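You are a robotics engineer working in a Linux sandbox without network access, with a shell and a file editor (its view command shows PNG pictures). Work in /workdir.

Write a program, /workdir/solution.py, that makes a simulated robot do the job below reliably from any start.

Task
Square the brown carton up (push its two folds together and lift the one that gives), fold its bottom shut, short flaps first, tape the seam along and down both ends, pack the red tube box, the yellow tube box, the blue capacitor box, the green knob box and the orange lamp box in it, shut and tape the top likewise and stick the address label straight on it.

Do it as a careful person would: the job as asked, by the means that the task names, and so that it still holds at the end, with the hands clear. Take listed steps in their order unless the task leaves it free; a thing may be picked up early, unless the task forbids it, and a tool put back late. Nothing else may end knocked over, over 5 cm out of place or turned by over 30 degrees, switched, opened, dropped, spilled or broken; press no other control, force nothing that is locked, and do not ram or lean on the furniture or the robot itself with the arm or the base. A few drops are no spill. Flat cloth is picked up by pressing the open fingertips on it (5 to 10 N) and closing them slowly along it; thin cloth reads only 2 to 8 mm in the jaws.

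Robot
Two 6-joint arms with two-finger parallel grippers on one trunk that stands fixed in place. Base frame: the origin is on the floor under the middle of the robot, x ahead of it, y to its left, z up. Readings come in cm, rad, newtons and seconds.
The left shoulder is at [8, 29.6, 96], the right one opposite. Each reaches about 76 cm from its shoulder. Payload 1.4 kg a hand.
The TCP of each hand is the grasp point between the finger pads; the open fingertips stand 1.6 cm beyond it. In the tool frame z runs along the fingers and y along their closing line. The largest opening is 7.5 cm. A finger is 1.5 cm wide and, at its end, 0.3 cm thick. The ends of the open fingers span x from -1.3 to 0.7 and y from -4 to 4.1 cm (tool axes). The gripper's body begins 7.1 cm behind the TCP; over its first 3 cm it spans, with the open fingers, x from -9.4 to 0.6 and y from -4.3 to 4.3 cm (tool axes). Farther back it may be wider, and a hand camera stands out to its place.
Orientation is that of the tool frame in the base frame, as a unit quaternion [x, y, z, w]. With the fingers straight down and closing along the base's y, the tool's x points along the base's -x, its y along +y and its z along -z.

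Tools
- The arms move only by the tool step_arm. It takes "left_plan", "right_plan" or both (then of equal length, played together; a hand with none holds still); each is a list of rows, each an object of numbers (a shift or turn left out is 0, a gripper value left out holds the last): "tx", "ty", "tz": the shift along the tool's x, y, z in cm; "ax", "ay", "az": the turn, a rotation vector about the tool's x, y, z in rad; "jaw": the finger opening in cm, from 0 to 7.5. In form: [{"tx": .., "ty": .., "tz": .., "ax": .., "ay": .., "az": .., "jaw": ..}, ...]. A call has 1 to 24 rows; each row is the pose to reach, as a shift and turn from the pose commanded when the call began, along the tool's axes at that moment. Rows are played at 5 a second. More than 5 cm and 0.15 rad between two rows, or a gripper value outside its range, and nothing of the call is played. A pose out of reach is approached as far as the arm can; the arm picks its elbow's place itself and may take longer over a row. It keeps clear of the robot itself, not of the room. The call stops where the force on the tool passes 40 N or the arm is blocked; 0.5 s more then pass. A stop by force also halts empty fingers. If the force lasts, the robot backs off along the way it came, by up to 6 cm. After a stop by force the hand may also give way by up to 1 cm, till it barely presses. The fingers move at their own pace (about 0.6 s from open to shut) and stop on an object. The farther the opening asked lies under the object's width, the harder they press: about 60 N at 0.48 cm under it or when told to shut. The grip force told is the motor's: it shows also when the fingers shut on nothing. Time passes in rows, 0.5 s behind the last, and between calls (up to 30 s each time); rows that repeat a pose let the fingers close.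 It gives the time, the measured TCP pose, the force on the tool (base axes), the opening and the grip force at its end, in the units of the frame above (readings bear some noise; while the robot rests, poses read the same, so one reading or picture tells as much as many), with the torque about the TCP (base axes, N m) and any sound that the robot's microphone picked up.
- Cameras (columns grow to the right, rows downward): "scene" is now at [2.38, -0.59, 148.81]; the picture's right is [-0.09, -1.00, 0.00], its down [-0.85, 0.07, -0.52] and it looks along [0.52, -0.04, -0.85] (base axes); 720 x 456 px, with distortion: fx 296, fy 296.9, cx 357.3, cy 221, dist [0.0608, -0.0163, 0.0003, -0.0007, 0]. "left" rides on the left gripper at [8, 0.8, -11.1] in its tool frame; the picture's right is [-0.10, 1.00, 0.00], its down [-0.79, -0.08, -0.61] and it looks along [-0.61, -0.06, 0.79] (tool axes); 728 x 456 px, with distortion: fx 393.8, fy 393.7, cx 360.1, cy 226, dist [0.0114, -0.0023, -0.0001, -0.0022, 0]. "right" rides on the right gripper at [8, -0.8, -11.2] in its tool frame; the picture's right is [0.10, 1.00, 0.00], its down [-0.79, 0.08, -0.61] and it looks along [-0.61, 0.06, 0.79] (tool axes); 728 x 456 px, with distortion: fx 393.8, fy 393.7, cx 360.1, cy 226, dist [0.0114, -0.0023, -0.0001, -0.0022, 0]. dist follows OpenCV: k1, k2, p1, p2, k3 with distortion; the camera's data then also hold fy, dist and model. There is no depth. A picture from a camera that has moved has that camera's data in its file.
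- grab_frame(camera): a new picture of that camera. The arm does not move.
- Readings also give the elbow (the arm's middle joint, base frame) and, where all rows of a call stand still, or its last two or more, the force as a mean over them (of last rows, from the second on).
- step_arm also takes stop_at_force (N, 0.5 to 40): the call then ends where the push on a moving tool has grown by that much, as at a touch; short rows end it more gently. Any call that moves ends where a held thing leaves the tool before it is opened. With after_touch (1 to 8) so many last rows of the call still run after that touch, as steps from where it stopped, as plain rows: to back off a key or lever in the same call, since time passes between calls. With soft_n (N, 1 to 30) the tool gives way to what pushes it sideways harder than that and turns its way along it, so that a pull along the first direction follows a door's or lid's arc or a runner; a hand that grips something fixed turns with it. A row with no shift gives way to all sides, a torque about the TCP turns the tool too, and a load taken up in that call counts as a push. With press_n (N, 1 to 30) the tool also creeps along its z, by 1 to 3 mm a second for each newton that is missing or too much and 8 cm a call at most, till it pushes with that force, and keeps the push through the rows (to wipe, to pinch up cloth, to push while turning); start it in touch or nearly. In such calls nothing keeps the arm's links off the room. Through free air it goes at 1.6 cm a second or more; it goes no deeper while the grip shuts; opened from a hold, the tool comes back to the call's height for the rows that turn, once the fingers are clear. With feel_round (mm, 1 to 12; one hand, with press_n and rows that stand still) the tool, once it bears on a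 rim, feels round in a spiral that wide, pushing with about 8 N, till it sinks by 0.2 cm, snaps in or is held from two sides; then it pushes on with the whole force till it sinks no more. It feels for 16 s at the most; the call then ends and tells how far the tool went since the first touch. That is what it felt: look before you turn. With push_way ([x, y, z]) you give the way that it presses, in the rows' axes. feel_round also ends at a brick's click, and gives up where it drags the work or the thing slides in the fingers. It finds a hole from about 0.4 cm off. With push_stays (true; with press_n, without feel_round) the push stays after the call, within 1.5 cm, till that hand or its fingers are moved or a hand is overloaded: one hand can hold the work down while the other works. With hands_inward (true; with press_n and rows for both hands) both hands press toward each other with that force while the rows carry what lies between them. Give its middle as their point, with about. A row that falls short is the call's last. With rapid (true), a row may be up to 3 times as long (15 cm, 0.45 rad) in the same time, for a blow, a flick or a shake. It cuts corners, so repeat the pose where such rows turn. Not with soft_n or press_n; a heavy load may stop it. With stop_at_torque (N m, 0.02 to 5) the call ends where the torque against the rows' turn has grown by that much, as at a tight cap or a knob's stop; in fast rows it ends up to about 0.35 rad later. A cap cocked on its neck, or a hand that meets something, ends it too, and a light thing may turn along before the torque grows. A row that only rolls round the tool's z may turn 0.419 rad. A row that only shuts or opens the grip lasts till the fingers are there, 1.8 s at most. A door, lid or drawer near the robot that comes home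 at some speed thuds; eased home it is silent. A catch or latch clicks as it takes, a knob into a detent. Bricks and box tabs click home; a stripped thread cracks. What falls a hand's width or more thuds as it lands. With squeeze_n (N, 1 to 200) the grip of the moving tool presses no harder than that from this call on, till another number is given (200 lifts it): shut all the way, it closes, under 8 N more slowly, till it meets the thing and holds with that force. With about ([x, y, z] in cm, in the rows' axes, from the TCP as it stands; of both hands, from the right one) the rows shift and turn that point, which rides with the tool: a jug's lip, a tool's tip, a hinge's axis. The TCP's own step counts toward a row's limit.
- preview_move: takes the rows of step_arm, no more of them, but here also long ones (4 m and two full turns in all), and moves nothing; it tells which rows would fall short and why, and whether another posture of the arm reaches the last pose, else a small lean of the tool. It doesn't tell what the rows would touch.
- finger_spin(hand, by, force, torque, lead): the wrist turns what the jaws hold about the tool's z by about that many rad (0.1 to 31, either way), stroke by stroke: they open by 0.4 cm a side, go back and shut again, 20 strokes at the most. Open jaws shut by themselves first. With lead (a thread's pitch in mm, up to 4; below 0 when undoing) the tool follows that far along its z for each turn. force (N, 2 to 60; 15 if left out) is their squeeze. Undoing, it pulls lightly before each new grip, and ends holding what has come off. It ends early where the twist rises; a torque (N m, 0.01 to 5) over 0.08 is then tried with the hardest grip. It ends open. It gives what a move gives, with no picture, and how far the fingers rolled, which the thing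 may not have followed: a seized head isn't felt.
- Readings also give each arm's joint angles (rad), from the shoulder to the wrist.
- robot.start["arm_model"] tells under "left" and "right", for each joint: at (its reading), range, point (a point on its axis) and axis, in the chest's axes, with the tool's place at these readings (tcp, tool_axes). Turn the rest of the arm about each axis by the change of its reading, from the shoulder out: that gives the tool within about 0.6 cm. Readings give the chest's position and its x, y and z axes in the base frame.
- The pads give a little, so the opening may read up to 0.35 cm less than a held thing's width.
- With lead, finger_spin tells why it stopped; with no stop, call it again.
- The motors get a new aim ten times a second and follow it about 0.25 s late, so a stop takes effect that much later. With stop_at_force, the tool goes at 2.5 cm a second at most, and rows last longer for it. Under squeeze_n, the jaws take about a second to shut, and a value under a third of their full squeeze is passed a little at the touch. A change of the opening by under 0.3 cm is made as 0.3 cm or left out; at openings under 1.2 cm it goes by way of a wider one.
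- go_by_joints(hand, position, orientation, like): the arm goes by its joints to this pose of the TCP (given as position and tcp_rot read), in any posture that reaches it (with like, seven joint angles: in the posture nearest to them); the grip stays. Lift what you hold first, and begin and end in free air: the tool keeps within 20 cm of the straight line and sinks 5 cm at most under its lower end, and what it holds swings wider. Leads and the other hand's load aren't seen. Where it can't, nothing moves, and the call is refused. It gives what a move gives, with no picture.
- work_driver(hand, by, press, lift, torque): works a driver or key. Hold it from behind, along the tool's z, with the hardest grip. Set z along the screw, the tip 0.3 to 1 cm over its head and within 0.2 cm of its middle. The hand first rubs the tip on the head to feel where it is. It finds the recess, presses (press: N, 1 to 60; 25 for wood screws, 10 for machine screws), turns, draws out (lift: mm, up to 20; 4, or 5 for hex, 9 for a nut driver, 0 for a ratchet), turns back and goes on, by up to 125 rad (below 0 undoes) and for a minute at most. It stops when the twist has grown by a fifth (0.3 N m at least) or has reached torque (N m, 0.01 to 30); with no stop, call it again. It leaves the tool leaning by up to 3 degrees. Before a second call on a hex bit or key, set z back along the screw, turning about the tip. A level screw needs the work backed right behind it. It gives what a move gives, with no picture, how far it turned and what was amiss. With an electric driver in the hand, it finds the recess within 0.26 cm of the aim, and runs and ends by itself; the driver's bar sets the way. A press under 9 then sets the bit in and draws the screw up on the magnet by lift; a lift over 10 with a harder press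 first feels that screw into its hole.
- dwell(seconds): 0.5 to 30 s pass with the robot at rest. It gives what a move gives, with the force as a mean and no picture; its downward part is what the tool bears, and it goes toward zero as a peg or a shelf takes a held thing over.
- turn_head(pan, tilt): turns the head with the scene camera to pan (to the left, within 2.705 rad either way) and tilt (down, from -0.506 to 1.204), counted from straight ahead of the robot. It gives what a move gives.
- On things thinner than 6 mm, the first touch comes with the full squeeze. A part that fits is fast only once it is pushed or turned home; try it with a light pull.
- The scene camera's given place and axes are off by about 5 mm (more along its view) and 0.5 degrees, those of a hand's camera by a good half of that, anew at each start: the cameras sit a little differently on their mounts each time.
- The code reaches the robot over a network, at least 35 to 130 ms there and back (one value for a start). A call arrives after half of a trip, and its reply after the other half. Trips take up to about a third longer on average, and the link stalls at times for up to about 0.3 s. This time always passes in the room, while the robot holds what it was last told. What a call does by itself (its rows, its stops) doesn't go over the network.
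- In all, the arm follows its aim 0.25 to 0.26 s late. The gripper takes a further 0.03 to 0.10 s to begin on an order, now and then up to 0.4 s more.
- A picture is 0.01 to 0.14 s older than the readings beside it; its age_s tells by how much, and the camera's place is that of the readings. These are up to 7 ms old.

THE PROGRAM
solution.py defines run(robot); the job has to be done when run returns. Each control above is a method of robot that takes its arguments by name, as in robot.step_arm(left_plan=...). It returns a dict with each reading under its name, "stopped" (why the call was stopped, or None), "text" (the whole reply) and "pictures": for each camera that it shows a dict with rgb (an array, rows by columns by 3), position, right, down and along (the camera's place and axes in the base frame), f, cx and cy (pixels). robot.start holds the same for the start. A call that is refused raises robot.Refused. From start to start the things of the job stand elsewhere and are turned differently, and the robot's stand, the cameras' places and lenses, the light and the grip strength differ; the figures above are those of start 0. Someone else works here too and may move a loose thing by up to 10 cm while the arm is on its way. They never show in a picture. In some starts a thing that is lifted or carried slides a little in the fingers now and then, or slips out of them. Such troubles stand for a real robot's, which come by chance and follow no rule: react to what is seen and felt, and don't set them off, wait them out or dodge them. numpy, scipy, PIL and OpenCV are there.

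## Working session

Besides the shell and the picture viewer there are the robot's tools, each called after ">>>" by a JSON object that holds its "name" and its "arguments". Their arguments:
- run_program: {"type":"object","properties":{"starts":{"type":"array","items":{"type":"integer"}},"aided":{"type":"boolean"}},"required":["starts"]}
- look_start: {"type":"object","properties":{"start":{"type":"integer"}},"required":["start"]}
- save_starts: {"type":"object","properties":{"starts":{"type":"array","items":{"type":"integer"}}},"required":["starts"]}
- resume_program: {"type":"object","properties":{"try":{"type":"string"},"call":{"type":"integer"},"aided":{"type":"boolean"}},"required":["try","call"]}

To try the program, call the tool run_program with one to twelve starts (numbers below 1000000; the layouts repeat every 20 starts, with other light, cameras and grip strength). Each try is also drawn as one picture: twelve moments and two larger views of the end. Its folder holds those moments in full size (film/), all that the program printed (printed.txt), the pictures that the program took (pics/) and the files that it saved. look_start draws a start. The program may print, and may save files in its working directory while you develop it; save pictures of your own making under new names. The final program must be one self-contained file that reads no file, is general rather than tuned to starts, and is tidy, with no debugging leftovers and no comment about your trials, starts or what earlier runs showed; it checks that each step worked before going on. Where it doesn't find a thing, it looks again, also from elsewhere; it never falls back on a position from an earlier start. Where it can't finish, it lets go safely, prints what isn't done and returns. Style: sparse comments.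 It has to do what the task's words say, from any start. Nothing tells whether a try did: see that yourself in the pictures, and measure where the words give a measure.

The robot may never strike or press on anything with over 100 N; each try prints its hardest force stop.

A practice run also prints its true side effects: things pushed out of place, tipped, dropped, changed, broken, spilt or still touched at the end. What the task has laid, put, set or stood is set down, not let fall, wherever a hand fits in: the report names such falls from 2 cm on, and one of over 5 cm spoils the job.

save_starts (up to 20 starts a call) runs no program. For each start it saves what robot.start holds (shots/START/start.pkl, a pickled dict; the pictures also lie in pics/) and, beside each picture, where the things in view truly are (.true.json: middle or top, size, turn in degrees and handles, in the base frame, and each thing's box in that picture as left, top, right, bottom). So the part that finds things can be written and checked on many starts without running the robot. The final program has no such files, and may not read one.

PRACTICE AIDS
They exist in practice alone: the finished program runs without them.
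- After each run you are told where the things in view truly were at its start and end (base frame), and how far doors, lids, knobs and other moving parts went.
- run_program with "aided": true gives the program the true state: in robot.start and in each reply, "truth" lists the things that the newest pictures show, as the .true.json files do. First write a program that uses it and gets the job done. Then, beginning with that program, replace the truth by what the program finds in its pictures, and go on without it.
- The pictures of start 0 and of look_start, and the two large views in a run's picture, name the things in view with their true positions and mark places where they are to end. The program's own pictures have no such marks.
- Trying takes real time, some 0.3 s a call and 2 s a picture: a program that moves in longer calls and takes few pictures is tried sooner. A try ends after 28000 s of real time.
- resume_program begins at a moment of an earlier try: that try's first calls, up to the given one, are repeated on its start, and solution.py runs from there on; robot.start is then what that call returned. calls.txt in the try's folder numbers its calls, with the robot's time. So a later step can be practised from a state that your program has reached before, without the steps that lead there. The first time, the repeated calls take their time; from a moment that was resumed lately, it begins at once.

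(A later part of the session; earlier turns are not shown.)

```bash
cd /workdir && sed -n 430,840p src/d_job.py; cat src/e_run.py
```

```text
    def draw_out(self, arm, name):
        """Draws a box by its top toward where the fingers fit round it."""
        P, R, half = self.room[name]
        others = [solid for k, solid in self.room.items() if k not in (name, 'table', 'platform')]
        shifts = [d * rz(a) @ X for d in (3, 6, 9, 12) for a in range(0, 360, 20)]
        shifts = [s for s in shifts if self.on_table((P + s, R, half))
                  and all(apart((P + k * s, R, half), other) > 0.3 for k in (0.5, 1) for other in others)]
        if not shifts:
            raise Failed(f'the {name} box is hemmed in')
        shift = max(shifts, key=lambda s: self.room_to_grip(arm, name, (P + s, R), ALL_TILTS) - 0.02 * np.linalg.norm(s))

        def way(G):
            return [tip(P + half[2] * Z + k * shift, G) for k in np.linspace(0, 1, 13)]
        self.body.jaws({arm: 0})
        options = [rz(a) @ rx(side * lean) @ DOWN for lean in (15, 30, 45, 55) for side in (1, -1) for a in range(-150, 151, 15)]
        self.stroke({arm: way(self.best(arm, options, lambda G: [raised(way(G)[0], 5)] + way(G)[::4], [name]))}, 6)
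        self.search(name)

    def pick(self, arm, name, tilts):
        """Takes a box by its sides with the fingers leaning along it."""
        body, size = self.body, BOXES[name]
        opening = min(size[1] + 2.2, 7.5)
        body.jaws({arm: opening})
        grip = self.reach_for(arm, name, self.box_grips(name, tilts), opening)
        body.jaws({arm: 0}, squeeze_n=14)
        if not size[2] - 0.7 < arm.width < size[1] + 0.5:
            body.jaws({arm: opening})
            raise Failed(f'the fingers missed the {name} box')
        P, R = inverse(grip)
        arm.held = np.array([[*(P + R[:, 0] * x), 3] for x in np.linspace(-1, 1, 3) * (size[0] / 2 - 1.5)])
        arm.cargo = name, compose((0 * Z, rz(0 if grip[1][0, 0] < 0 else 180)), grip)
        del self.room[name]
        P, R = arm.target
        ways = [[(P + aside * k + up * Z, R) for k, up in ((0.4, 1), (1, 2), (1, 4), (1, 7))]
                for aside in [0 * X] + [2.5 * rz(a) @ X for a in range(0, 360, 45)]]
        body.track([{arm: (pose, None)} for pose in self.best(arm, ways, lambda way: way[1:], ['table']) for _ in range(2)])

    def release(self, arm, by):
        if arm.width < 0.8:
            raise Failed(f'the {arm.cargo[0]} box slipped out')
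        self.body.jaws({arm: min(arm.width + by, 7.5)})
        self.drop_cargo(arm)

    def on_table(self, solid):
        (x, y, _), R, half = solid
        (near, left, right), (dx, dy, _) = self.edges, np.abs(R) @ half
        return x - dx > near + 1 and right + 1 < y - dy and y + dy < left - 0.5

    def free_spot(self, arm, name, grip, zones):
        """A place for a box well out of the way, with room for the fingers beside it and beside its neighbours."""
        half, corridor = BOXES[name] / 2, self.corridor()
        others = zones + [(P, R, h + vec(0.7, 2.7, 0) * (k in BOXES) + 2 * (k == 'gun'))
                          for k, (P, R, h) in self.room.items() if k not in ('table', 'platform')]
        spots = []
        for x in np.arange(22, 64, 1.5):
            for y in -arm.sign * np.arange(12, 58, 1.5):
                for spot in (block(x, y, yaw, *half[:2], 2 * half[2]) for yaw in (0, 90, 45, 135)):
                    if self.on_table(spot) and all(apart(spot, other) > 0.5 for other in others):
                        spots.append((min(apart(spot, corridor), 1) + 0.03 * abs(y) - 0.02 * x, *spot[:2]))
        spots.sort(key=lambda s: -s[0])
        arm.width, width = min(arm.width + 2.2, 7.5), arm.width
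        most, best = -np.inf, None
        for merit, P, R in spots:
            for pose in ((P, R @ rz(flip)) for flip in (0, 180) if merit > most):
                rating = self.rate(arm, approach(compose(pose, grip)) + [raised(compose(pose, grip), 8)], ['table'])
                if rating > 0.2 and (worth := merit + 2 * min(rating, self.packable(arm, name, pose), 0.8) - 1.6) > most:
                    most, best = worth, pose
        arm.width = width
        if not best:
            raise Failed(f'no place to put the {name} box aside')
        return best

    def set_down(self, arm, zones):
        body, (name, grip) = self.body, arm.cargo
        self.catch_up(self.sight.shoot())
        pose = self.free_spot(arm, name, grip, zones)
        body.travel(arm, raised(compose(pose, grip), 7))
        body.move(arm, raised(compose(pose, grip), 2), speed=1.2)
        body.settle(arm)
        body.move(arm, compose(pose, grip), speed=0.5)
        self.release(arm, 2)
        body.shift(arm, 8 * Z)
        self.note(name, pose)
        self.intrusions[name] = min(apart(self.room[name], self.corridor()) - 1, 0)

    def put_aside(self, name, zones):
        for _ in range(3):
            arm = self.arm_for(name, ALL_TILTS)
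            if self.room_to_grip(arm, name, self.poses[name], ALL_TILTS) > -0.2:
                break
            self.draw_out(arm, name)
        self.pick(arm, name, ALL_TILTS)
        self.set_down(arm, zones)

    def stage(self):
        """Where the carton is turned."""
        return block(self.bench[0], self.bench[1] + 1, 0, 16.5, 17)

    def corridor(self):
        """Where the hands come low when they roll the carton over."""
        return block(self.bench[0] + 3, self.bench[1] + 2, 0, 8.5, 37.5)

    def make_room(self, more=()):
        zones = [self.stage(), *more]
        for name in sorted(self.unpacked, key=lambda n: -abs(self.poses[n][0][1])):
            box = self.room[name]
            if min(apart(box, zone) for zone in zones) < -0.3 or apart(box, self.corridor()) < self.intrusions.get(name, 0):
                self.attempt(self.put_aside, name, zones)
        self.rest()

    def fetch_far_boxes(self):
        """Fetches the boxes that the upright carton would cut off."""
        for name in self.unpacked:
            if name not in self.intrusions and max(self.packable(arm, name, self.poses[name]) for arm in self.arms) < 0:
                self.attempt(self.put_aside, name, [self.stage(), block(self.carton.x, self.carton.y - 31, 0, 7, 9)])
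        self.rest()

    def pack_box(self, name):
        if max(self.packable(arm, name, self.poses[name]) for arm in self.arms) < -0.3:
            self.put_aside(name, [self.stage()])
        body, c, arm, size = self.body, self.carton, self.arm_for(name, PACKING_TILTS), BOXES[name]
        self.pick(arm, name, PACKING_TILTS)
        ((along, _, up), G), piles = arm.cargo[1], self.piles[arm]
        lane = int(piles[1] < piles[0] - 0.5)
        y = min(1 + 0.165 * np.degrees(np.arcsin(G[0, 2])), 11.1 - size[0] / 2 + along)
        R = rz(c.yaw + arm.sign * 90) @ G
        P = vec(c.x, c.y, FLOOR + piles[lane] + size[2] / 2 + up) + rz(c.yaw) @ vec(LANES[lane], arm.sign * y, 0)
        above, inside = (vec(P[0], P[1], 100), ry(-20) @ R), (vec(P[0], P[1], 90), R)
        body.travel(arm, above)
        body.move(arm, inside, speed=1.2)
        body.settle(arm)
        body.move(arm, (P + 2 * Z, R), speed=1.2)
        body.move(arm, (P, R), speed=0.5)
        height = size[2] if arm.width > size[1] - 0.6 else size[1]
        self.release(arm, 1)
        piles[lane] += height
        self.unpacked.remove(name)
        body.move(arm, inside, above, speed=1.5)

    def pack(self):
        while self.unpacked:
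            self.attempt(lambda name: name in self.unpacked and self.pack_box(name), self.unpacked[0])
        self.look()

    # ---- flaps

    def bend_short_flaps(self):
        """Creases both short flaps inward, far enough that they stay low."""
        self.bring(*self.bench, 0, 3, 6)
        body, c = self.body, self.carton
        angles = [130 if not any(piles) else 125 if max(piles) < 5.5 else 102 for piles in map(self.piles.get, self.arms[::-1])]

        def hand(arm, a, out):
            s, k = np.sin(np.radians(a)), np.cos(np.radians(a))
            return c.at(vec(0, -arm.sign * (LONG - 0.1 - 6.5 * s + (0.4 + out) * k), 6.5 * k + (0.4 + out) * s - 0.35),
                        ry(-5) @ rx(arm.sign * np.interp(a, [0, 90], [60, 35])) @ rz(arm.sign * 90) @ DOWN)

        def hands(a, out=0):
            return {arm: (hand(arm, min(a, most), out), None) for arm, most in zip(self.arms, angles)}
        for arm, (pose, _) in hands(0, 4).items():
            body.travel(arm, pose, jaw=0)
        body.track([hands(a) for a in steps(-25, max(angles), 25)])
        body.wait(12)
        body.track([hands(a) for a in steps(max(angles), 65, 8)] + [hands(65, out) for out in steps(0, 7, 4)])
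        self.place(replace(c, flaps=2))
        if self.shows(self.look(), c):
            self.place(replace(self.carton, flaps=4))
            raise Failed('the short flaps still stand')

    def ramp(self, side, angle, up=0, y=5.8, force=0):
        """The left hand's belly on the edge of the near (+1) or far (-1) long flap, which it folds by bearing down."""
        arm = self.left
        R = (arm.hand(85, np.interp(angle, [10, 50, 90], [42, 58, 72]), -90) if side > 0
             else arm.hand(90, 70, np.interp(angle, [20, 60], [62, 72])))
        edge = R @ vec(-7.8, -2.1 * np.sign(R[2, 1]), -7.1)
        a = np.radians(angle)
        slope = min(np.arctan2(edge[2], side * edge[0]), np.pi / 2 - a)
        point = vec(side * (FLAP * np.sin(a) - SHORT - 3.2 * np.cos(slope)), y, FLAP * np.cos(a) + 0.2 + up - 3.2 * np.sin(slope))
        way = vec(side * np.sin(slope) * np.interp(angle, [20, 50], [1, 0.3]), 0, -np.cos(slope))
        return self.carton.push(point, R, force * 4.4 / np.sin(slope + max(a, 0.175)) * way)

    def fold(self, side, *angles):
        """Folds a long flap through these angles, bearing down harder where it lags."""
        body, arm = self.body, self.left

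        def lag():
            P, R = arm.target
            return arm.tip[2] - P[2] - TIP * R[2, 2]
        for first, last in zip(angles, angles[1:]):
            body.track([{arm: self.ramp(side, a, force=min(1.3, 0.3 + a / 14))} for a in steps(first, last, (last - first) // 4)])
            for force in (1.7, 2.1, 2.5):
                if lag() > 0.7:
                    body.track([{arm: self.ramp(side, last, force=force)}] * 3)
        if lag() > 1.6:
            raise Failed('a long flap does not fold')

    def shut(self):
        """Folds the long flaps over the short ones and leaves the left hand on the seam."""
        self.bring(*self.aslant, 2.5, 5)
        body, c, left, right = self.body, self.carton, self.left, self.right
        R = ry(-5) @ rx(42) @ rz(-90) @ DOWN
        body.travel(left, self.ramp(-1, 0, 4, y=16)[0], jaw=0)
        body.travel(right, c.at(vec(-2.5, -6, 10), R), jaw=0)
        body.move(right, c.at(vec(-3, 6.5, 7), R))
        body.track([{right: c.push(vec(-3, 6.5, z), R, -np.interp(z, [-0.8, 3], [3.5, 0]) * Z)} for z in steps(7, -0.8, 10)])
        body.move(left, self.ramp(-1, 0, 3)[0], self.ramp(-1, 0, 0.3)[0], speed=1.2)
        self.fold(-1, 0, 32, 52)
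        body.move(right, c.at(vec(-3.5, 6.5, 2.5), R), c.at(vec(-3.5, -15, 4), ry(-8) @ R))
        self.fold(-1, 52, 90)
        R = right.hand(70, 50)
        body.move(right, c.at(vec(3, -6, 4), R))
        body.track([{right: c.push(vec(3, -6, z), R, -np.interp(z, [0.4, 2], [10, 0]) * Z)} for z in steps(4, 0.4, 7)])
        if abs(right.tip[2] - c.frame[0][2] - 0.3) > 1.5:
            raise Failed('the far flap is not under the finger')
        body.move(left, self.ramp(-1, 90, 3)[0], self.ramp(-1, 90, 5, y=16)[0])
        body.travel(left, self.ramp(1, 0, 3, y=16)[0])
        body.move(left, self.ramp(1, 0, 3)[0], self.ramp(1, 0, 0.3)[0], speed=1.2)
        self.fold(1, 0, 32, 52, 90)
        self.hold()
        body.shift(right, vec(0, -5, 6), speed=1.2)
        self.place(replace(c, flaps=0))
        if left.tip[2] > c.frame[0][2] + 1.8:
            raise Failed('the long flaps do not shut')
        self.look()

    def hold(self):
        self.body.press({self.left: -13 * Z}, at=vec(-3.5, 0, -1.5))
        self.left.busy = True

    def hold_again(self):
        self.body.travel(self.left, self.ramp(1, 90, 6, y=12)[0], jaw=0)
        self.body.move(self.left, self.ramp(1, 90, 2)[0], self.ramp(1, 90)[0], speed=1.2)
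        self.hold()

    def let_go(self):
        self.left.busy = False
        self.body.press({self.left: 0 * Z}, 3, at=vec(-3.5, 0, -1.5))
        self.body.shift(self.left, rz(self.carton.yaw) @ vec(0, 3, 4))

    # ---- tape

    def take_gun(self, grip):
        body, arm = self.body, self.right
        body.jaws({arm: 4.6})
        self.reach_for(arm, 'gun', [grip], 4.6)
        self.gun_home = self.gun_home or self.poses['gun']
        body.jaws({arm: 0}, squeeze_n=200)
        if not 1.5 < arm.width < 2.7:
            body.jaws({arm: 4.6})
            raise Failed('the fingers missed the tape gun')
        del self.room['gun'], self.room['roller']
        self.hold_gun(grip)
        body.shift(arm, 8 * Z, speed=1.2)

    @property
    def grip(self):
        return self.right.cargo[1]

    def hold_gun(self, grip):
        P, R = inverse(grip)
        self.right.cargo = 'gun', grip
        self.right.weight = 4 * Z, P + R @ GUN_WEIGHT
        self.right.held = np.c_[P + GUN_BALLS[:, :3] @ R.T, GUN_BALLS[:, 3]]

    def check_gun(self):
        if self.right.width < 1.5:
            raise Failed('the tape gun slipped out')
        if self.grip[1][0, 0] > 0:
            self.hold_gun(self.sight.gun_grip(self.right, self.grip))

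    def lay_gun(self, gun):
        body, arm = self.body, self.right
        body.travel(arm, raised(compose(gun, self.grip), 8))
        self.check_gun()
        pose = compose(gun, self.grip)
        body.move(arm, raised(pose, 1.5), speed=1.2)
        body.settle(arm)
        body.move(arm, pose, speed=0.5)
        self.drop_cargo(arm)
        body.move(arm, pose)
        body.jaws({arm: 4.6})
        body.shift(arm, 8 * Z)
        self.note('gun', gun)

    def park_gun(self):
        """Lays the gun beside the bench, turned so that the hand can take it for taping."""
        x, y = self.bench
        others = [self.corridor(), block(x + 2.5, y - 35, 0, 5.5, 7), *(self.room[k] for k in ('card', *self.unpacked))]
        spots = [(vec(a, b, TABLE + THINGS['gun'][1]), rz(yaw)) for a in range(46, 62)
                 for b in np.arange(self.edges[2] + 5, -36, 1.5) for yaw in (55, 65, 75)]

        def merit(spot):
            balls = [(P, np.eye(3), vec(r, r, r) * 0.9) for P, r in zip(placed(spot, GUN_BALLS[:, :3]), GUN_BALLS[:, 3])]
            reach = min(self.right.solve(*pose)[1] for grip in (TURNING_GRIP, TAPING_GRIP) for pose in approach(compose(spot, grip)))
            return (min(2, *(apart(ball, other) for ball in balls for other in others)) + 15 * min(reach, 0.15)
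                    - 0.03 * np.linalg.norm(spot[0][:2] - (52, -43)) - 0.01 * abs(heading(spot[1]) - 65))
        spot = max(spots, key=merit)
        self.take_gun(TURNING_GRIP)
        self.lay_gun(spot)

    def return_gun(self):
        self.take_gun(TURNING_GRIP)
        self.lay_gun(self.gun_home)
        if np.linalg.norm(self.search('gun')[0] - self.gun_home[0]) > 2.5:
            raise Failed('the tape gun is not back in its place')

    def gun_at(self, y, z, tilt, ahead=0, up=0):
        """The right hand's pose and force with the roller at (y, z) in the seam's plane."""
        R = rx(-tilt) @ np.column_stack([-Z, -Y, -X])
        gun = compose(self.carton.frame, (vec(0, y, z + 0.2) - R @ ROLLER, R))
        return compose(gun, self.grip), rz(self.carton.yaw) @ vec(0, ahead, up)

    def roll(self, start, *legs):
        """Moves the roller; tells whether tape was heard coming off the roll."""
        points = [start]
        for point, rows in legs:
            points += steps(points[-1], point, rows)
        self.body.heard = ''
        self.body.track([{self.right: self.gun_at(*p)} for p in points[1:]], at=compose(inverse(self.grip), (ROLLER, DOWN))[0])
        return 'rip' in self.body.heard

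    def bring_gun(self):
        self.take_gun(TAPING_GRIP)
        self.body.travel(self.right, self.gun_at(-LONG - 6.2, -4, 0)[0])
        self.check_gun()

    def strip(self):
        """Tape from halfway up the right end, over the edge and past the middle of the seam, which the left hand holds."""
        body, wall = self.body, -LONG - 1.2
        self.attempt(self.bring_gun)
        body.move(self.right, self.gun_at(wall - 1.5, -5.5, 5)[0], speed=1)
        body.settle(self.right)
        on_end = self.roll((wall - 1.5, -5.5, 5, 0, 0), ((wall, -5.5, 5, 0, 0), 4), ((wall, -5.5, 5, 7.5, 0), 6),
                           ((wall, -5, 5, 7, 1), 2), ((wall, -1.2, 5, 6.5, 1), 7))
        self.roll((wall, -1.2, 5, 6.5, 1), ((wall, -0.8, 5, 1, 0), 4), ((wall, 1.7, 5, 0, 0), 5), ((wall + 2.2, 1.7, 10, 0, 0), 4))
        on_top = self.roll((wall + 2.2, 1.7, 10, 0, 0), ((wall + 2.4, 1.2, 12, 0.5, -8.5), 5), ((wall + 4, 1.2, 15, 1.3, -8.5), 3),
                           ((1, 1.2, 15, 1.3, -8.5), 14))
        self.let_go()
        self.rest(self.left)
        self.roll((1, 1.2, 15, 1.3, -8.5), ((4, 1.2, 15, 1.3, -8.5), 5), ((4, 1.2, 15, 0, 0), 4), ((4, 4, 10, 0, 0), 3), ((-10, 12, 0, 0, 0), 8))
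        self.lay_gun(self.poses['gun'])
        self.look()
        if not (on_end and on_top):
            raise Failed('the tape did not take')

    def seal(self):
        """Shuts the flaps and tapes the seam from both ends."""
        self.attempt(self.bend_short_flaps)
        self.attempt(self.shut)
        self.strip()
        aim = (*self.bench, 0) if self.carton.stance == 'inverted' else self.aslant
        self.turn_round(aim[2])
        self.bring(*aim, 3, 6)
        self.hold_again()
        self.strip()

    # ---- label

    def stick_label(self):
        body, left, right = self.body, self.left, self.right
        self.look()
        c, x = self.carton, LABEL_PLACE
        self.reach_for(left, 'label', [LABEL_GRIP], 3.5)
        body.jaws({left: 0}, squeeze_n=200)
        for by, speed in (((0, 0, 2), 0.4), ((-1, 0, 3), 0.5), ((-3, 0, 4), 0.7), ((-6, 0, 4), 1)):
            body.shift(left, self.poses['label'][1] @ by, speed=speed)
        del self.room['label']

        def held(angle, up=0, back=0):
            a = np.radians(angle)
            return c.at(vec(x, 9.4 * np.cos(a) - 5.7 + back, 9.4 * np.sin(a) + up), rz(-90) @ LABEL_GRIP[1])
        left.held = np.array([[0, -1, 6, 4], [0, -2, 9, 4]])
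        body.travel(left, held(37, 5))
        left.held = left.held[:0]
        body.move(left, held(37, 1), speed=1)
        body.settle(left)
        body.move(left, *(held(angle) for angle in (37, 30, 20, 10, 5)), speed=0.45)
        G = right.hand(70, 30)
        body.travel(right, c.at(vec(x, -4.3, 4), G), jaw=0)
        body.move(right, c.at(vec(x, -4.3, 0.3), G), speed=0.8)
        body.press({right: -8 * Z})
        body.move(left, held(5, 0.7), jaws={left: 1.5})
        body.move(left, held(5, 0.7, 4), speed=0.5)
        body.move(left, held(10, 4, 5), speed=1.5)
        H = self.flank(left, [c], -2.5)
        body.travel(left, c.at(vec(-2, LONG + 4, 1.5), H), jaw=6)
        body.move(left, c.at(vec(-2, LONG + 2, -2.5), H), c.at(vec(-2, LONG + 0.2, -2.5), H), speed=1)
        for lane in (x, x - 2.4, x + 2.4):
            body.move(right, raised(right.target, 1.5), c.at(vec(lane, -5, 1.8), G))
            body.move(right, c.at(vec(lane, -5, 0.3), G), speed=0.8)
            body.press({right: -6 * Z, left: rz(c.yaw) @ (-2 * Y)}, 3)
            body.track([{right: c.push(vec(lane, y, 0.3), G, vec(0, 2, -6))} for y in steps(-5, 5.6, 12)])
            body.press({right: 0 * Z, left: 0 * Z}, 3)
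        body.shift(left, rz(c.yaw) @ (3 * Y))
        body.glide({arm: raised(arm.target, 5) for arm in self.arms})
        view = self.look()
        (_, R), score = view.fit(THINGS['label'][0], compose(self.carton.frame, (vec(x, 0, 0.2), rz(90))), 4, 30)
        if score < 0.4 or abs(wrap(heading(R) - self.carton.yaw - 90, 180)) > 5:
            raise Failed('the label is not straight on the carton')

    def steps(self):
        return [('look over the table', self.survey),
                ('lay the tape gun ready', lambda: self.attempt(self.park_gun)),
                ('square the carton up', lambda: self.attempt(self.square_up)),
                ('turn it bottom up', self.turn_bottom_up),
                ('shut and tape its bottom', self.seal),
                ('stand it upright', self.stand_upright),
                ('pack the boxes', self.pack),
                ('shut and tape its top', self.seal),
                ('put the tape gun back', lambda: self.attempt(self.return_gun)),
                ('stick the label on', self.stick_label)]


def run(robot):
    body = Body(robot)
    job = Job(body, Sight(body))
    todo = job.steps()
    while todo:
        try:
            todo[0][1]()
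        except (Failed, robot.Refused) as trouble:
            print(f'Stopped: {trouble}. Not done: {", ".join(what for what, _ in todo)}.')
            return job.give_up()
        todo.pop(0)
    print('Done.')
```

```bash
cd /workdir && cat dev/gunlib.py dev/e37.py; cat dev/live.py dev/mk.sh dev/w.sh dev/lg.sh
```

```text
def hand(a, az, be, ro): return rz(a.sign * az) @ ry(-be) @ rz(a.sign * ro) @ DOWN
RO = vec(14.15, -5.05, 0)
gp, gr = vec(-4.2, -1.7, -0.5), ry(-20) @ rz(180) @ DOWN
def gframe(tilt, yaw):
    t = rz(yaw) @ X
    return turn(np.radians(tilt) * np.cross(Z, t)) @ np.column_stack([-Z, -t, np.cross(Z, t)])
def gpose(c, tilt, yaw):
    Rg = gframe(tilt, yaw)
    return c + Rg @ (gp - RO), Rg @ gr
class Gun:
    def __init__(s, b, O, psi, dx=0):
        s.b, s.R, s.O, s.W, s.yaw, s.PT = b, b.right, O, rz(psi), psi + 90, gr.T @ (RO - gp); s.now = None; s.dx = dx
    def roll(s, pts):
        aims = []; R = s.R
        for y, z, tilt, fy, fz in pts:
            R.load = (s.W @ vec(0, fy, fz), s.PT); aims.append(R.command(R.joints(*gpose(s.O + s.W @ vec(s.dx, y, z), tilt, s.yaw))))
        s.now = pts[-1]
        return s.b.drive({R: aims})
    def to(s, *legs):
        pts = [s.now]
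        for c, n in legs: pts += list(np.linspace(pts[-1], c, n + 1)[1:])
        return s.roll(pts[1:])
    def rep(s, tag):
        b = s.b
        if isinstance(b.robot.r, type(None)) or not b.robot.seen and not hasattr(b.robot.r, 'start') or not b.robot.r.start: return
        R = s.R; P, Q = R.pose(); c = s.W.T @ (P + Q @ s.PT - s.O); pic(b, 'scene', tag); g = b.robot.seen.get('red tape gun')
        J = np.array([R.yielding(R.q, s.W[:, i], s.PT) for i in range(3)]).T * STIFFNESS[:, None]
        tau = (R.aim - R.q - DROOP - FRICTION * R.way - R.yielding(R.q, *R.weight)) * STIFFNESS; wt = 1 / (FRICTION * STIFFNESS)
        F = np.linalg.lstsq(J * wt[:, None], tau * wt, rcond=None)[0]
        t = b.robot.seen; k = t.get('brown carton')
        log('#%d' % b.robot.n, tag, 'roller', c.round(1), 'F', F.round(1), 'f', (s.W.T @ R.force).round(0), 'slip', g and (s.W.T @ (g['centre'] - P + Q @ gr.T @ gp)).round(1), k and (k['centre'], k['yaw']),
            [t[n]['now'] for n in ('brown carton front bottom flap', 'brown carton back bottom flap') if n in t])
    def measure(s):
        global gp, gr
        b = s.b
        if not b.robot.r.start: return
        pic(b, 'right'); g = b.robot.seen['red tape gun']; P, Q = s.R.pose()
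        c, h = Q.T @ (g['centre'] - P), Q.T @ (np.array(g['handles'][0]) - P)
        x = unit((c - h) * [1, 0, 1]); Rg = np.column_stack([x, -Y, np.cross(x, -Y)])
        gr = Rg.T; gp = -gr @ c; s.PT = gr.T @ (RO - gp); log('grasp', gp, np.degrees(np.arctan2(x[2], x[0])).round(1))
def aim_cam(arm, eye, at, up=None):
    z = unit(at - eye)
    C = axes(z, y=-Z if up is None else up)
    M = np.array([[-0.10 * -arm.sign, 1.0, 0], [-0.79, 0.08 * arm.sign, -0.61], [-0.61, 0.06 * arm.sign, 0.79]]).T
    M = axes(M[:, 2], x=M[:, 0])
    R = C @ M.T
    return eye - R @ vec(8, -0.8 * arm.sign, -11.2), R
def run(robot):
    job, b, L, R = begin(robot); room10(b)
    c = job.carton
    b.travel(L, job.ramp(1, 90, 6, y=12)[0], jaw=0); pic(b, 'left')
    b.move(L, job.ramp(1, 90, 2)[0], job.ramp(1, 90, 0)[0], speed=1.2); job.hold(); show(b, L)
    job.take_gun(TAPING_GRIP); snap(job, 'gun2')
    log(job.strip()); show(b, R); pic(b, 'scene'); pic(b, 'right')
    job.lay_gun((vec(50, -43, 76.9), rz(65))); job.rest(); job.look(); snap(job, 'taped')


# ---- dev harness
import pickle, builtins, base64, traceback, io, time, sys
np.set_printoptions(precision=1, suppress=True, linewidth=170)
_log = open('log.txt', 'w')
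def log(*a):
    builtins.print(*a, file=_log, flush=True)
def print(*a):
    log('#%d PRINT' % SPY.n, *a); builtins.print(*a)
NAMES = {'gun': 'red tape gun', 'label': 'address label', 'red': 'red tube box', 'yellow': 'yellow tube box', 'blue': 'blue capacitor box', 'green': 'green knob box', 'orange': 'orange lamp box', 'carton': 'brown carton'}
SKIP = ('drive', 'track', 'glide', 'move', 'shift', 'travel', '<listcomp>', '<dictcomp>', '<genexpr>', '<lambda>', 'press', 'jaws', 'f', 'w', 'attempt', 'where', 'run', 'settle', 'wait')
def where():
    st = [x for x in traceback.extract_stack() if x.name in globals().get('KNOWN', ()) and x.name not in SKIP]
    return '/'.join(x.name for x in st[-3:]) + ':%d' % st[-1].lineno if st else ''
KNOWN = set(dir(Job)) | set(dir(Body)) | set(dir(Sight))
_calls = open('where.txt', 'w')
class Spy:
    def __init__(s, robot, n=0):
        s.r, s.n, s.start, s.Refused = robot, n, robot.start, robot.Refused
        s.truth = {}; s.seen = {}; s.last = robot.start; s.eat(robot.start); s.body = None; s.heard = ''
    def eat(s, r):
        t = r.get('truth')
        if t:
            t = t['things'] if isinstance(t, dict) else t
            s.seen = {x['name']: x for x in t}; s.truth.update(s.seen)
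    def __getattr__(s, k):
        if k.startswith('__'): raise AttributeError(k)
        def f(**kw):
            r = getattr(s.r, k)(**kw); s.n += 1; s.eat(r); w = where(); r0 = r
            if 'time_s' in r: s.last = r
            if r.get('stopped'): log('#%d STOP' % s.n, w, r['stopped'], '|', np.array(r['left_contact_force']), np.array(r['right_contact_force']))
            h = ' '.join(l for l in r.get('text', '').split('\n') if l.startswith('heard'))
            if h and not ('rip' in h and 'strip' in w and 'snap' not in h): log('#%d' % s.n, w, h[:100])
            b = s.body
            if b:
                o = ''
                for a in b.arms:
                    a.read(s.last); P1, R1 = a.target
                    o += ' %s %s e%s f%s w%.2f' % (a.side[0].upper(), a.tip, a.tip - P1 - TIP * R1[:, 2], a.force.round(), a.width)
                builtins.print(s.n, '%.0f' % s.last['time_s'], w, o, file=_calls, flush=True)
                if k == 'grab_frame':
                    p = r['pictures'][kw['camera']]
                    pickle.dump((p, r.get('truth'), {a.side: (a.q, (a.offset, a.bias), a.width) for a in b.arms}, state(False)), open('p%03d_%s.pkl' % (s.n, kw['camera']), 'wb'))
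            return r
        return f
class P_(pickle.Pickler):
    def persistent_id(s, o):
        if isinstance(o, Spy): return 'spy'
        if isinstance(o, type) and globals().get(o.__name__) is o and o.__module__ == Job.__module__: return o.__name__
class U_(pickle.Unpickler):
    def persistent_load(s, k): return SPY if k == 'spy' else globals()[k]
def state(_=None):
    f = io.BytesIO(); P_(f, 2).dump(JOB); return f.getvalue()
def angles():
    return ' '.join('%s=%.0f' % (''.join(w[0] for w in n.split()[2:]), x['now']) for n, x in sorted(SPY.seen.items()) if 'now' in x and 'carton' in n)
def true_carton(g):
    t = SPY.seen; c = t.get('brown carton'); i = t.get('brown carton inside')
    if not c: return ''
    yaw = g.yaw + wrap(c['yaw'] + 90 - g.yaw, 180); p = np.array(c['centre'])
    if g.stance == 'lying':
        a = t.get('brown carton left wall', t.get('brown carton back wall'))
        if a: yaw = g.yaw + wrap(np.degrees(np.arctan2(a['axis'][1], a['axis'][0])) - g.yaw, 180)
    elif g.stance != 'flat':
        n = rz(c['yaw'] + 90) @ X; p = np.array(i['top']) if i else p + 8.6 * n * np.sign(n @ (g.middle - p))
    return 'err %s z %.1f tilt %s' % (vec(g.x - p[0], g.y - p[1], g.yaw - yaw), p[2], c['tilt'])
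def wrap_method(cls, name, after=None, before=None):
    old = getattr(cls, name)
    def w(self, *a, **k):
        if before: before(self, *a)
        r = old(self, *a, **k)
        if after: after(self, r, *a)
        return r
    setattr(cls, name, w)
def on_carton(s, r, view, g, *a):
    c = r[0]; log('#%d   carton' % SPY.n, c.stance, c.flaps, vec(c.x, c.y, c.yaw), 'moved', vec(c.x - g.x, c.y - g.y, c.yaw - g.yaw), '%.2f' % r[1], true_carton(c), angles())
def on_measure(s, r, name, view, reach=None):
    t = SPY.seen.get(NAMES.get(name)) or SPY.truth.get(NAMES.get(name)); (P, R), sc = r; e = ''
    if t and name != 'carton':
        yaw = t['yaw'] + (0 if name == 'gun' else 90); T = np.array(t['centre']) + (rz(yaw) @ vec(3.8, 1.05, 0) if name == 'gun' else 0)
        e = np.r_[P - T, wrap(heading(R) - yaw, 360 if name == 'gun' else 180)]
    if view.arm or not reach and (sc < THINGS[name][3] + 0.1 or len(e) and np.abs(e[:3]).max() > 1):
        log('#%d   %s' % (SPY.n, name), view.camera.name, np.r_[P[:2], heading(R)], '%.2f' % sc, 'err', e, 'tilt', t and t.get('tilt'))
def on_grip(s, r, arm, grip):
    g, sc = r, float(r is not grip); t = SPY.seen.get('red tape gun'); e = ''
    if t:
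        P, Q = compose(arm.pose(), inverse(g)); e = 'err %s %s' % (Q.T @ (P + Q @ vec(-3.8, -1.05, 0) - t['centre']), Q.T @ (np.array(t['handles'][0]) - P))
    log('#%d   grip' % SPY.n, g[0], 'turn', np.degrees(rotvec(g[1] @ grip[1].T)), '%.2f' % sc, e, 'w %.2f' % arm.width)
wrap_method(Sight, 'carton', on_carton); wrap_method(Sight, 'measure', on_measure); wrap_method(Sight, 'gun_grip', on_grip)
def marker(name):
    def before(job, *a):
        log('#%d t=%.0f %s' % (SPY.n, SPY.last['time_s'], name), *[x if isinstance(x, str) else np.round(x, 1) for x in a if isinstance(x, (str, int, float))])
        if name in SNAPS: pickle.dump((SPY.n, SPY.truth, state()), open('snap_%03d_%s.pkl' % (SPY.n, name), 'wb'))
    wrap_method(Job, name, before=before)
SNAPS = 'park_gun square_up turn_bottom_up seal shut strip turn_round stand_upright pack pack_box return_gun stick_label'.split()
for _n in SNAPS + 'put_aside draw_out stroke slide spin tumble bend_short_flaps recover search'.split():
    if hasattr(Job, _n): marker(_n)
def pic(cam='scene'):
    SPY.grab_frame(camera=cam); log('#%d pic' % SPY.n, cam, angles())
def run(robot):
    global SPY, JOB
    SPY = Spy(robot); t0 = time.time()
    if SNAP:
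        SPY.n, truth, st = pickle.loads(base64.b64decode(SNAP)); SPY.truth = {**truth, **SPY.truth}; JOB = U_(io.BytesIO(st)).load()
    else:
        body = Body(SPY); JOB = Job(body, Sight(body))
    SPY.body = JOB.body
    try:
        script(JOB)
        print('Done.')
    except (Failed, robot.Refused) as trouble:
        print('Stopped:', trouble); log(' | '.join('%s:%d' % (x.name, x.lineno) for x in traceback.extract_tb(trouble.__traceback__) if x.name not in SKIP))
        pic()
        if GIVE_UP: JOB.give_up()
    except Exception:
        log(traceback.format_exc()); builtins.print('EXC')
    log('END #%d t=%.0f real %.0f' % (SPY.n, SPY.last['time_s'], time.time() - t0))
GIVE_UP = False
def script(job, first=0, last=99):
    for what, step in job.steps()[first:last]: step()
whole = script
def diag(tag, cam='scene'):
    b = JOB.body; SPY.grab_frame(camera=cam); o = ''
    for a in b.arms:
        P1, R1 = a.target; o += ' %s e%s f%s' % (a.side[0].upper(), a.tip - P1 - TIP * R1[:, 2], a.force.round())
    log('#%d' % SPY.n, tag, o, true_carton(JOB.carton), angles())
#!/bin/bash
# mk.sh [-f] | [script-lines|file.py [snapfile]]
cd /workdir
if [ "$1" == "-f" ]; then cat src/[a-e]_*.py > solution.py
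else { cat src/[a-d]_*.py dev/live.py; if [ -n "$2" ]; then echo "SNAP='$(base64 -w0 $2)'"; else echo SNAP=None; fi
 if [ -f "$1" ]; then cat $1; elif [ -n "$1" ]; then echo "def script(job):"; echo "    $1"; fi; } > solution.py; fi
python3 -m py_compile solution.py
#!/bin/bash
# w.sh run_dir from to
sed -n "/^$2 /,/^$3 /p" /workdir/runs/$1/where.txt | sed -e 's/  */ /g' -e 's/\[ /[/g' -e 's/ \]/]/g' -e 's/-0\. /0 /g' -e 's/\. / /g' -e 's/\.\]/]/g' -e 's/ w0.00//g' -e 's/ [a-z_]*\/\([a-z_]*\/[a-z_]*:\)/ \1/' | if [ "$4" == L ]; then sed 's/ R .*//'; elif [ "$4" == R ]; then sed 's/ L .* R / R /'; else cat; fi
#!/bin/bash
cd /workdir; for d in $(ls -d runs/$(ls runs | tail -1 | cut -c1-3)_*); do echo "== $d"; sed -e 's/  */ /g' -e 's/\[ /[/g' -e 's/ \]/]/g' $d/log.txt | cut -c1-220; done
```

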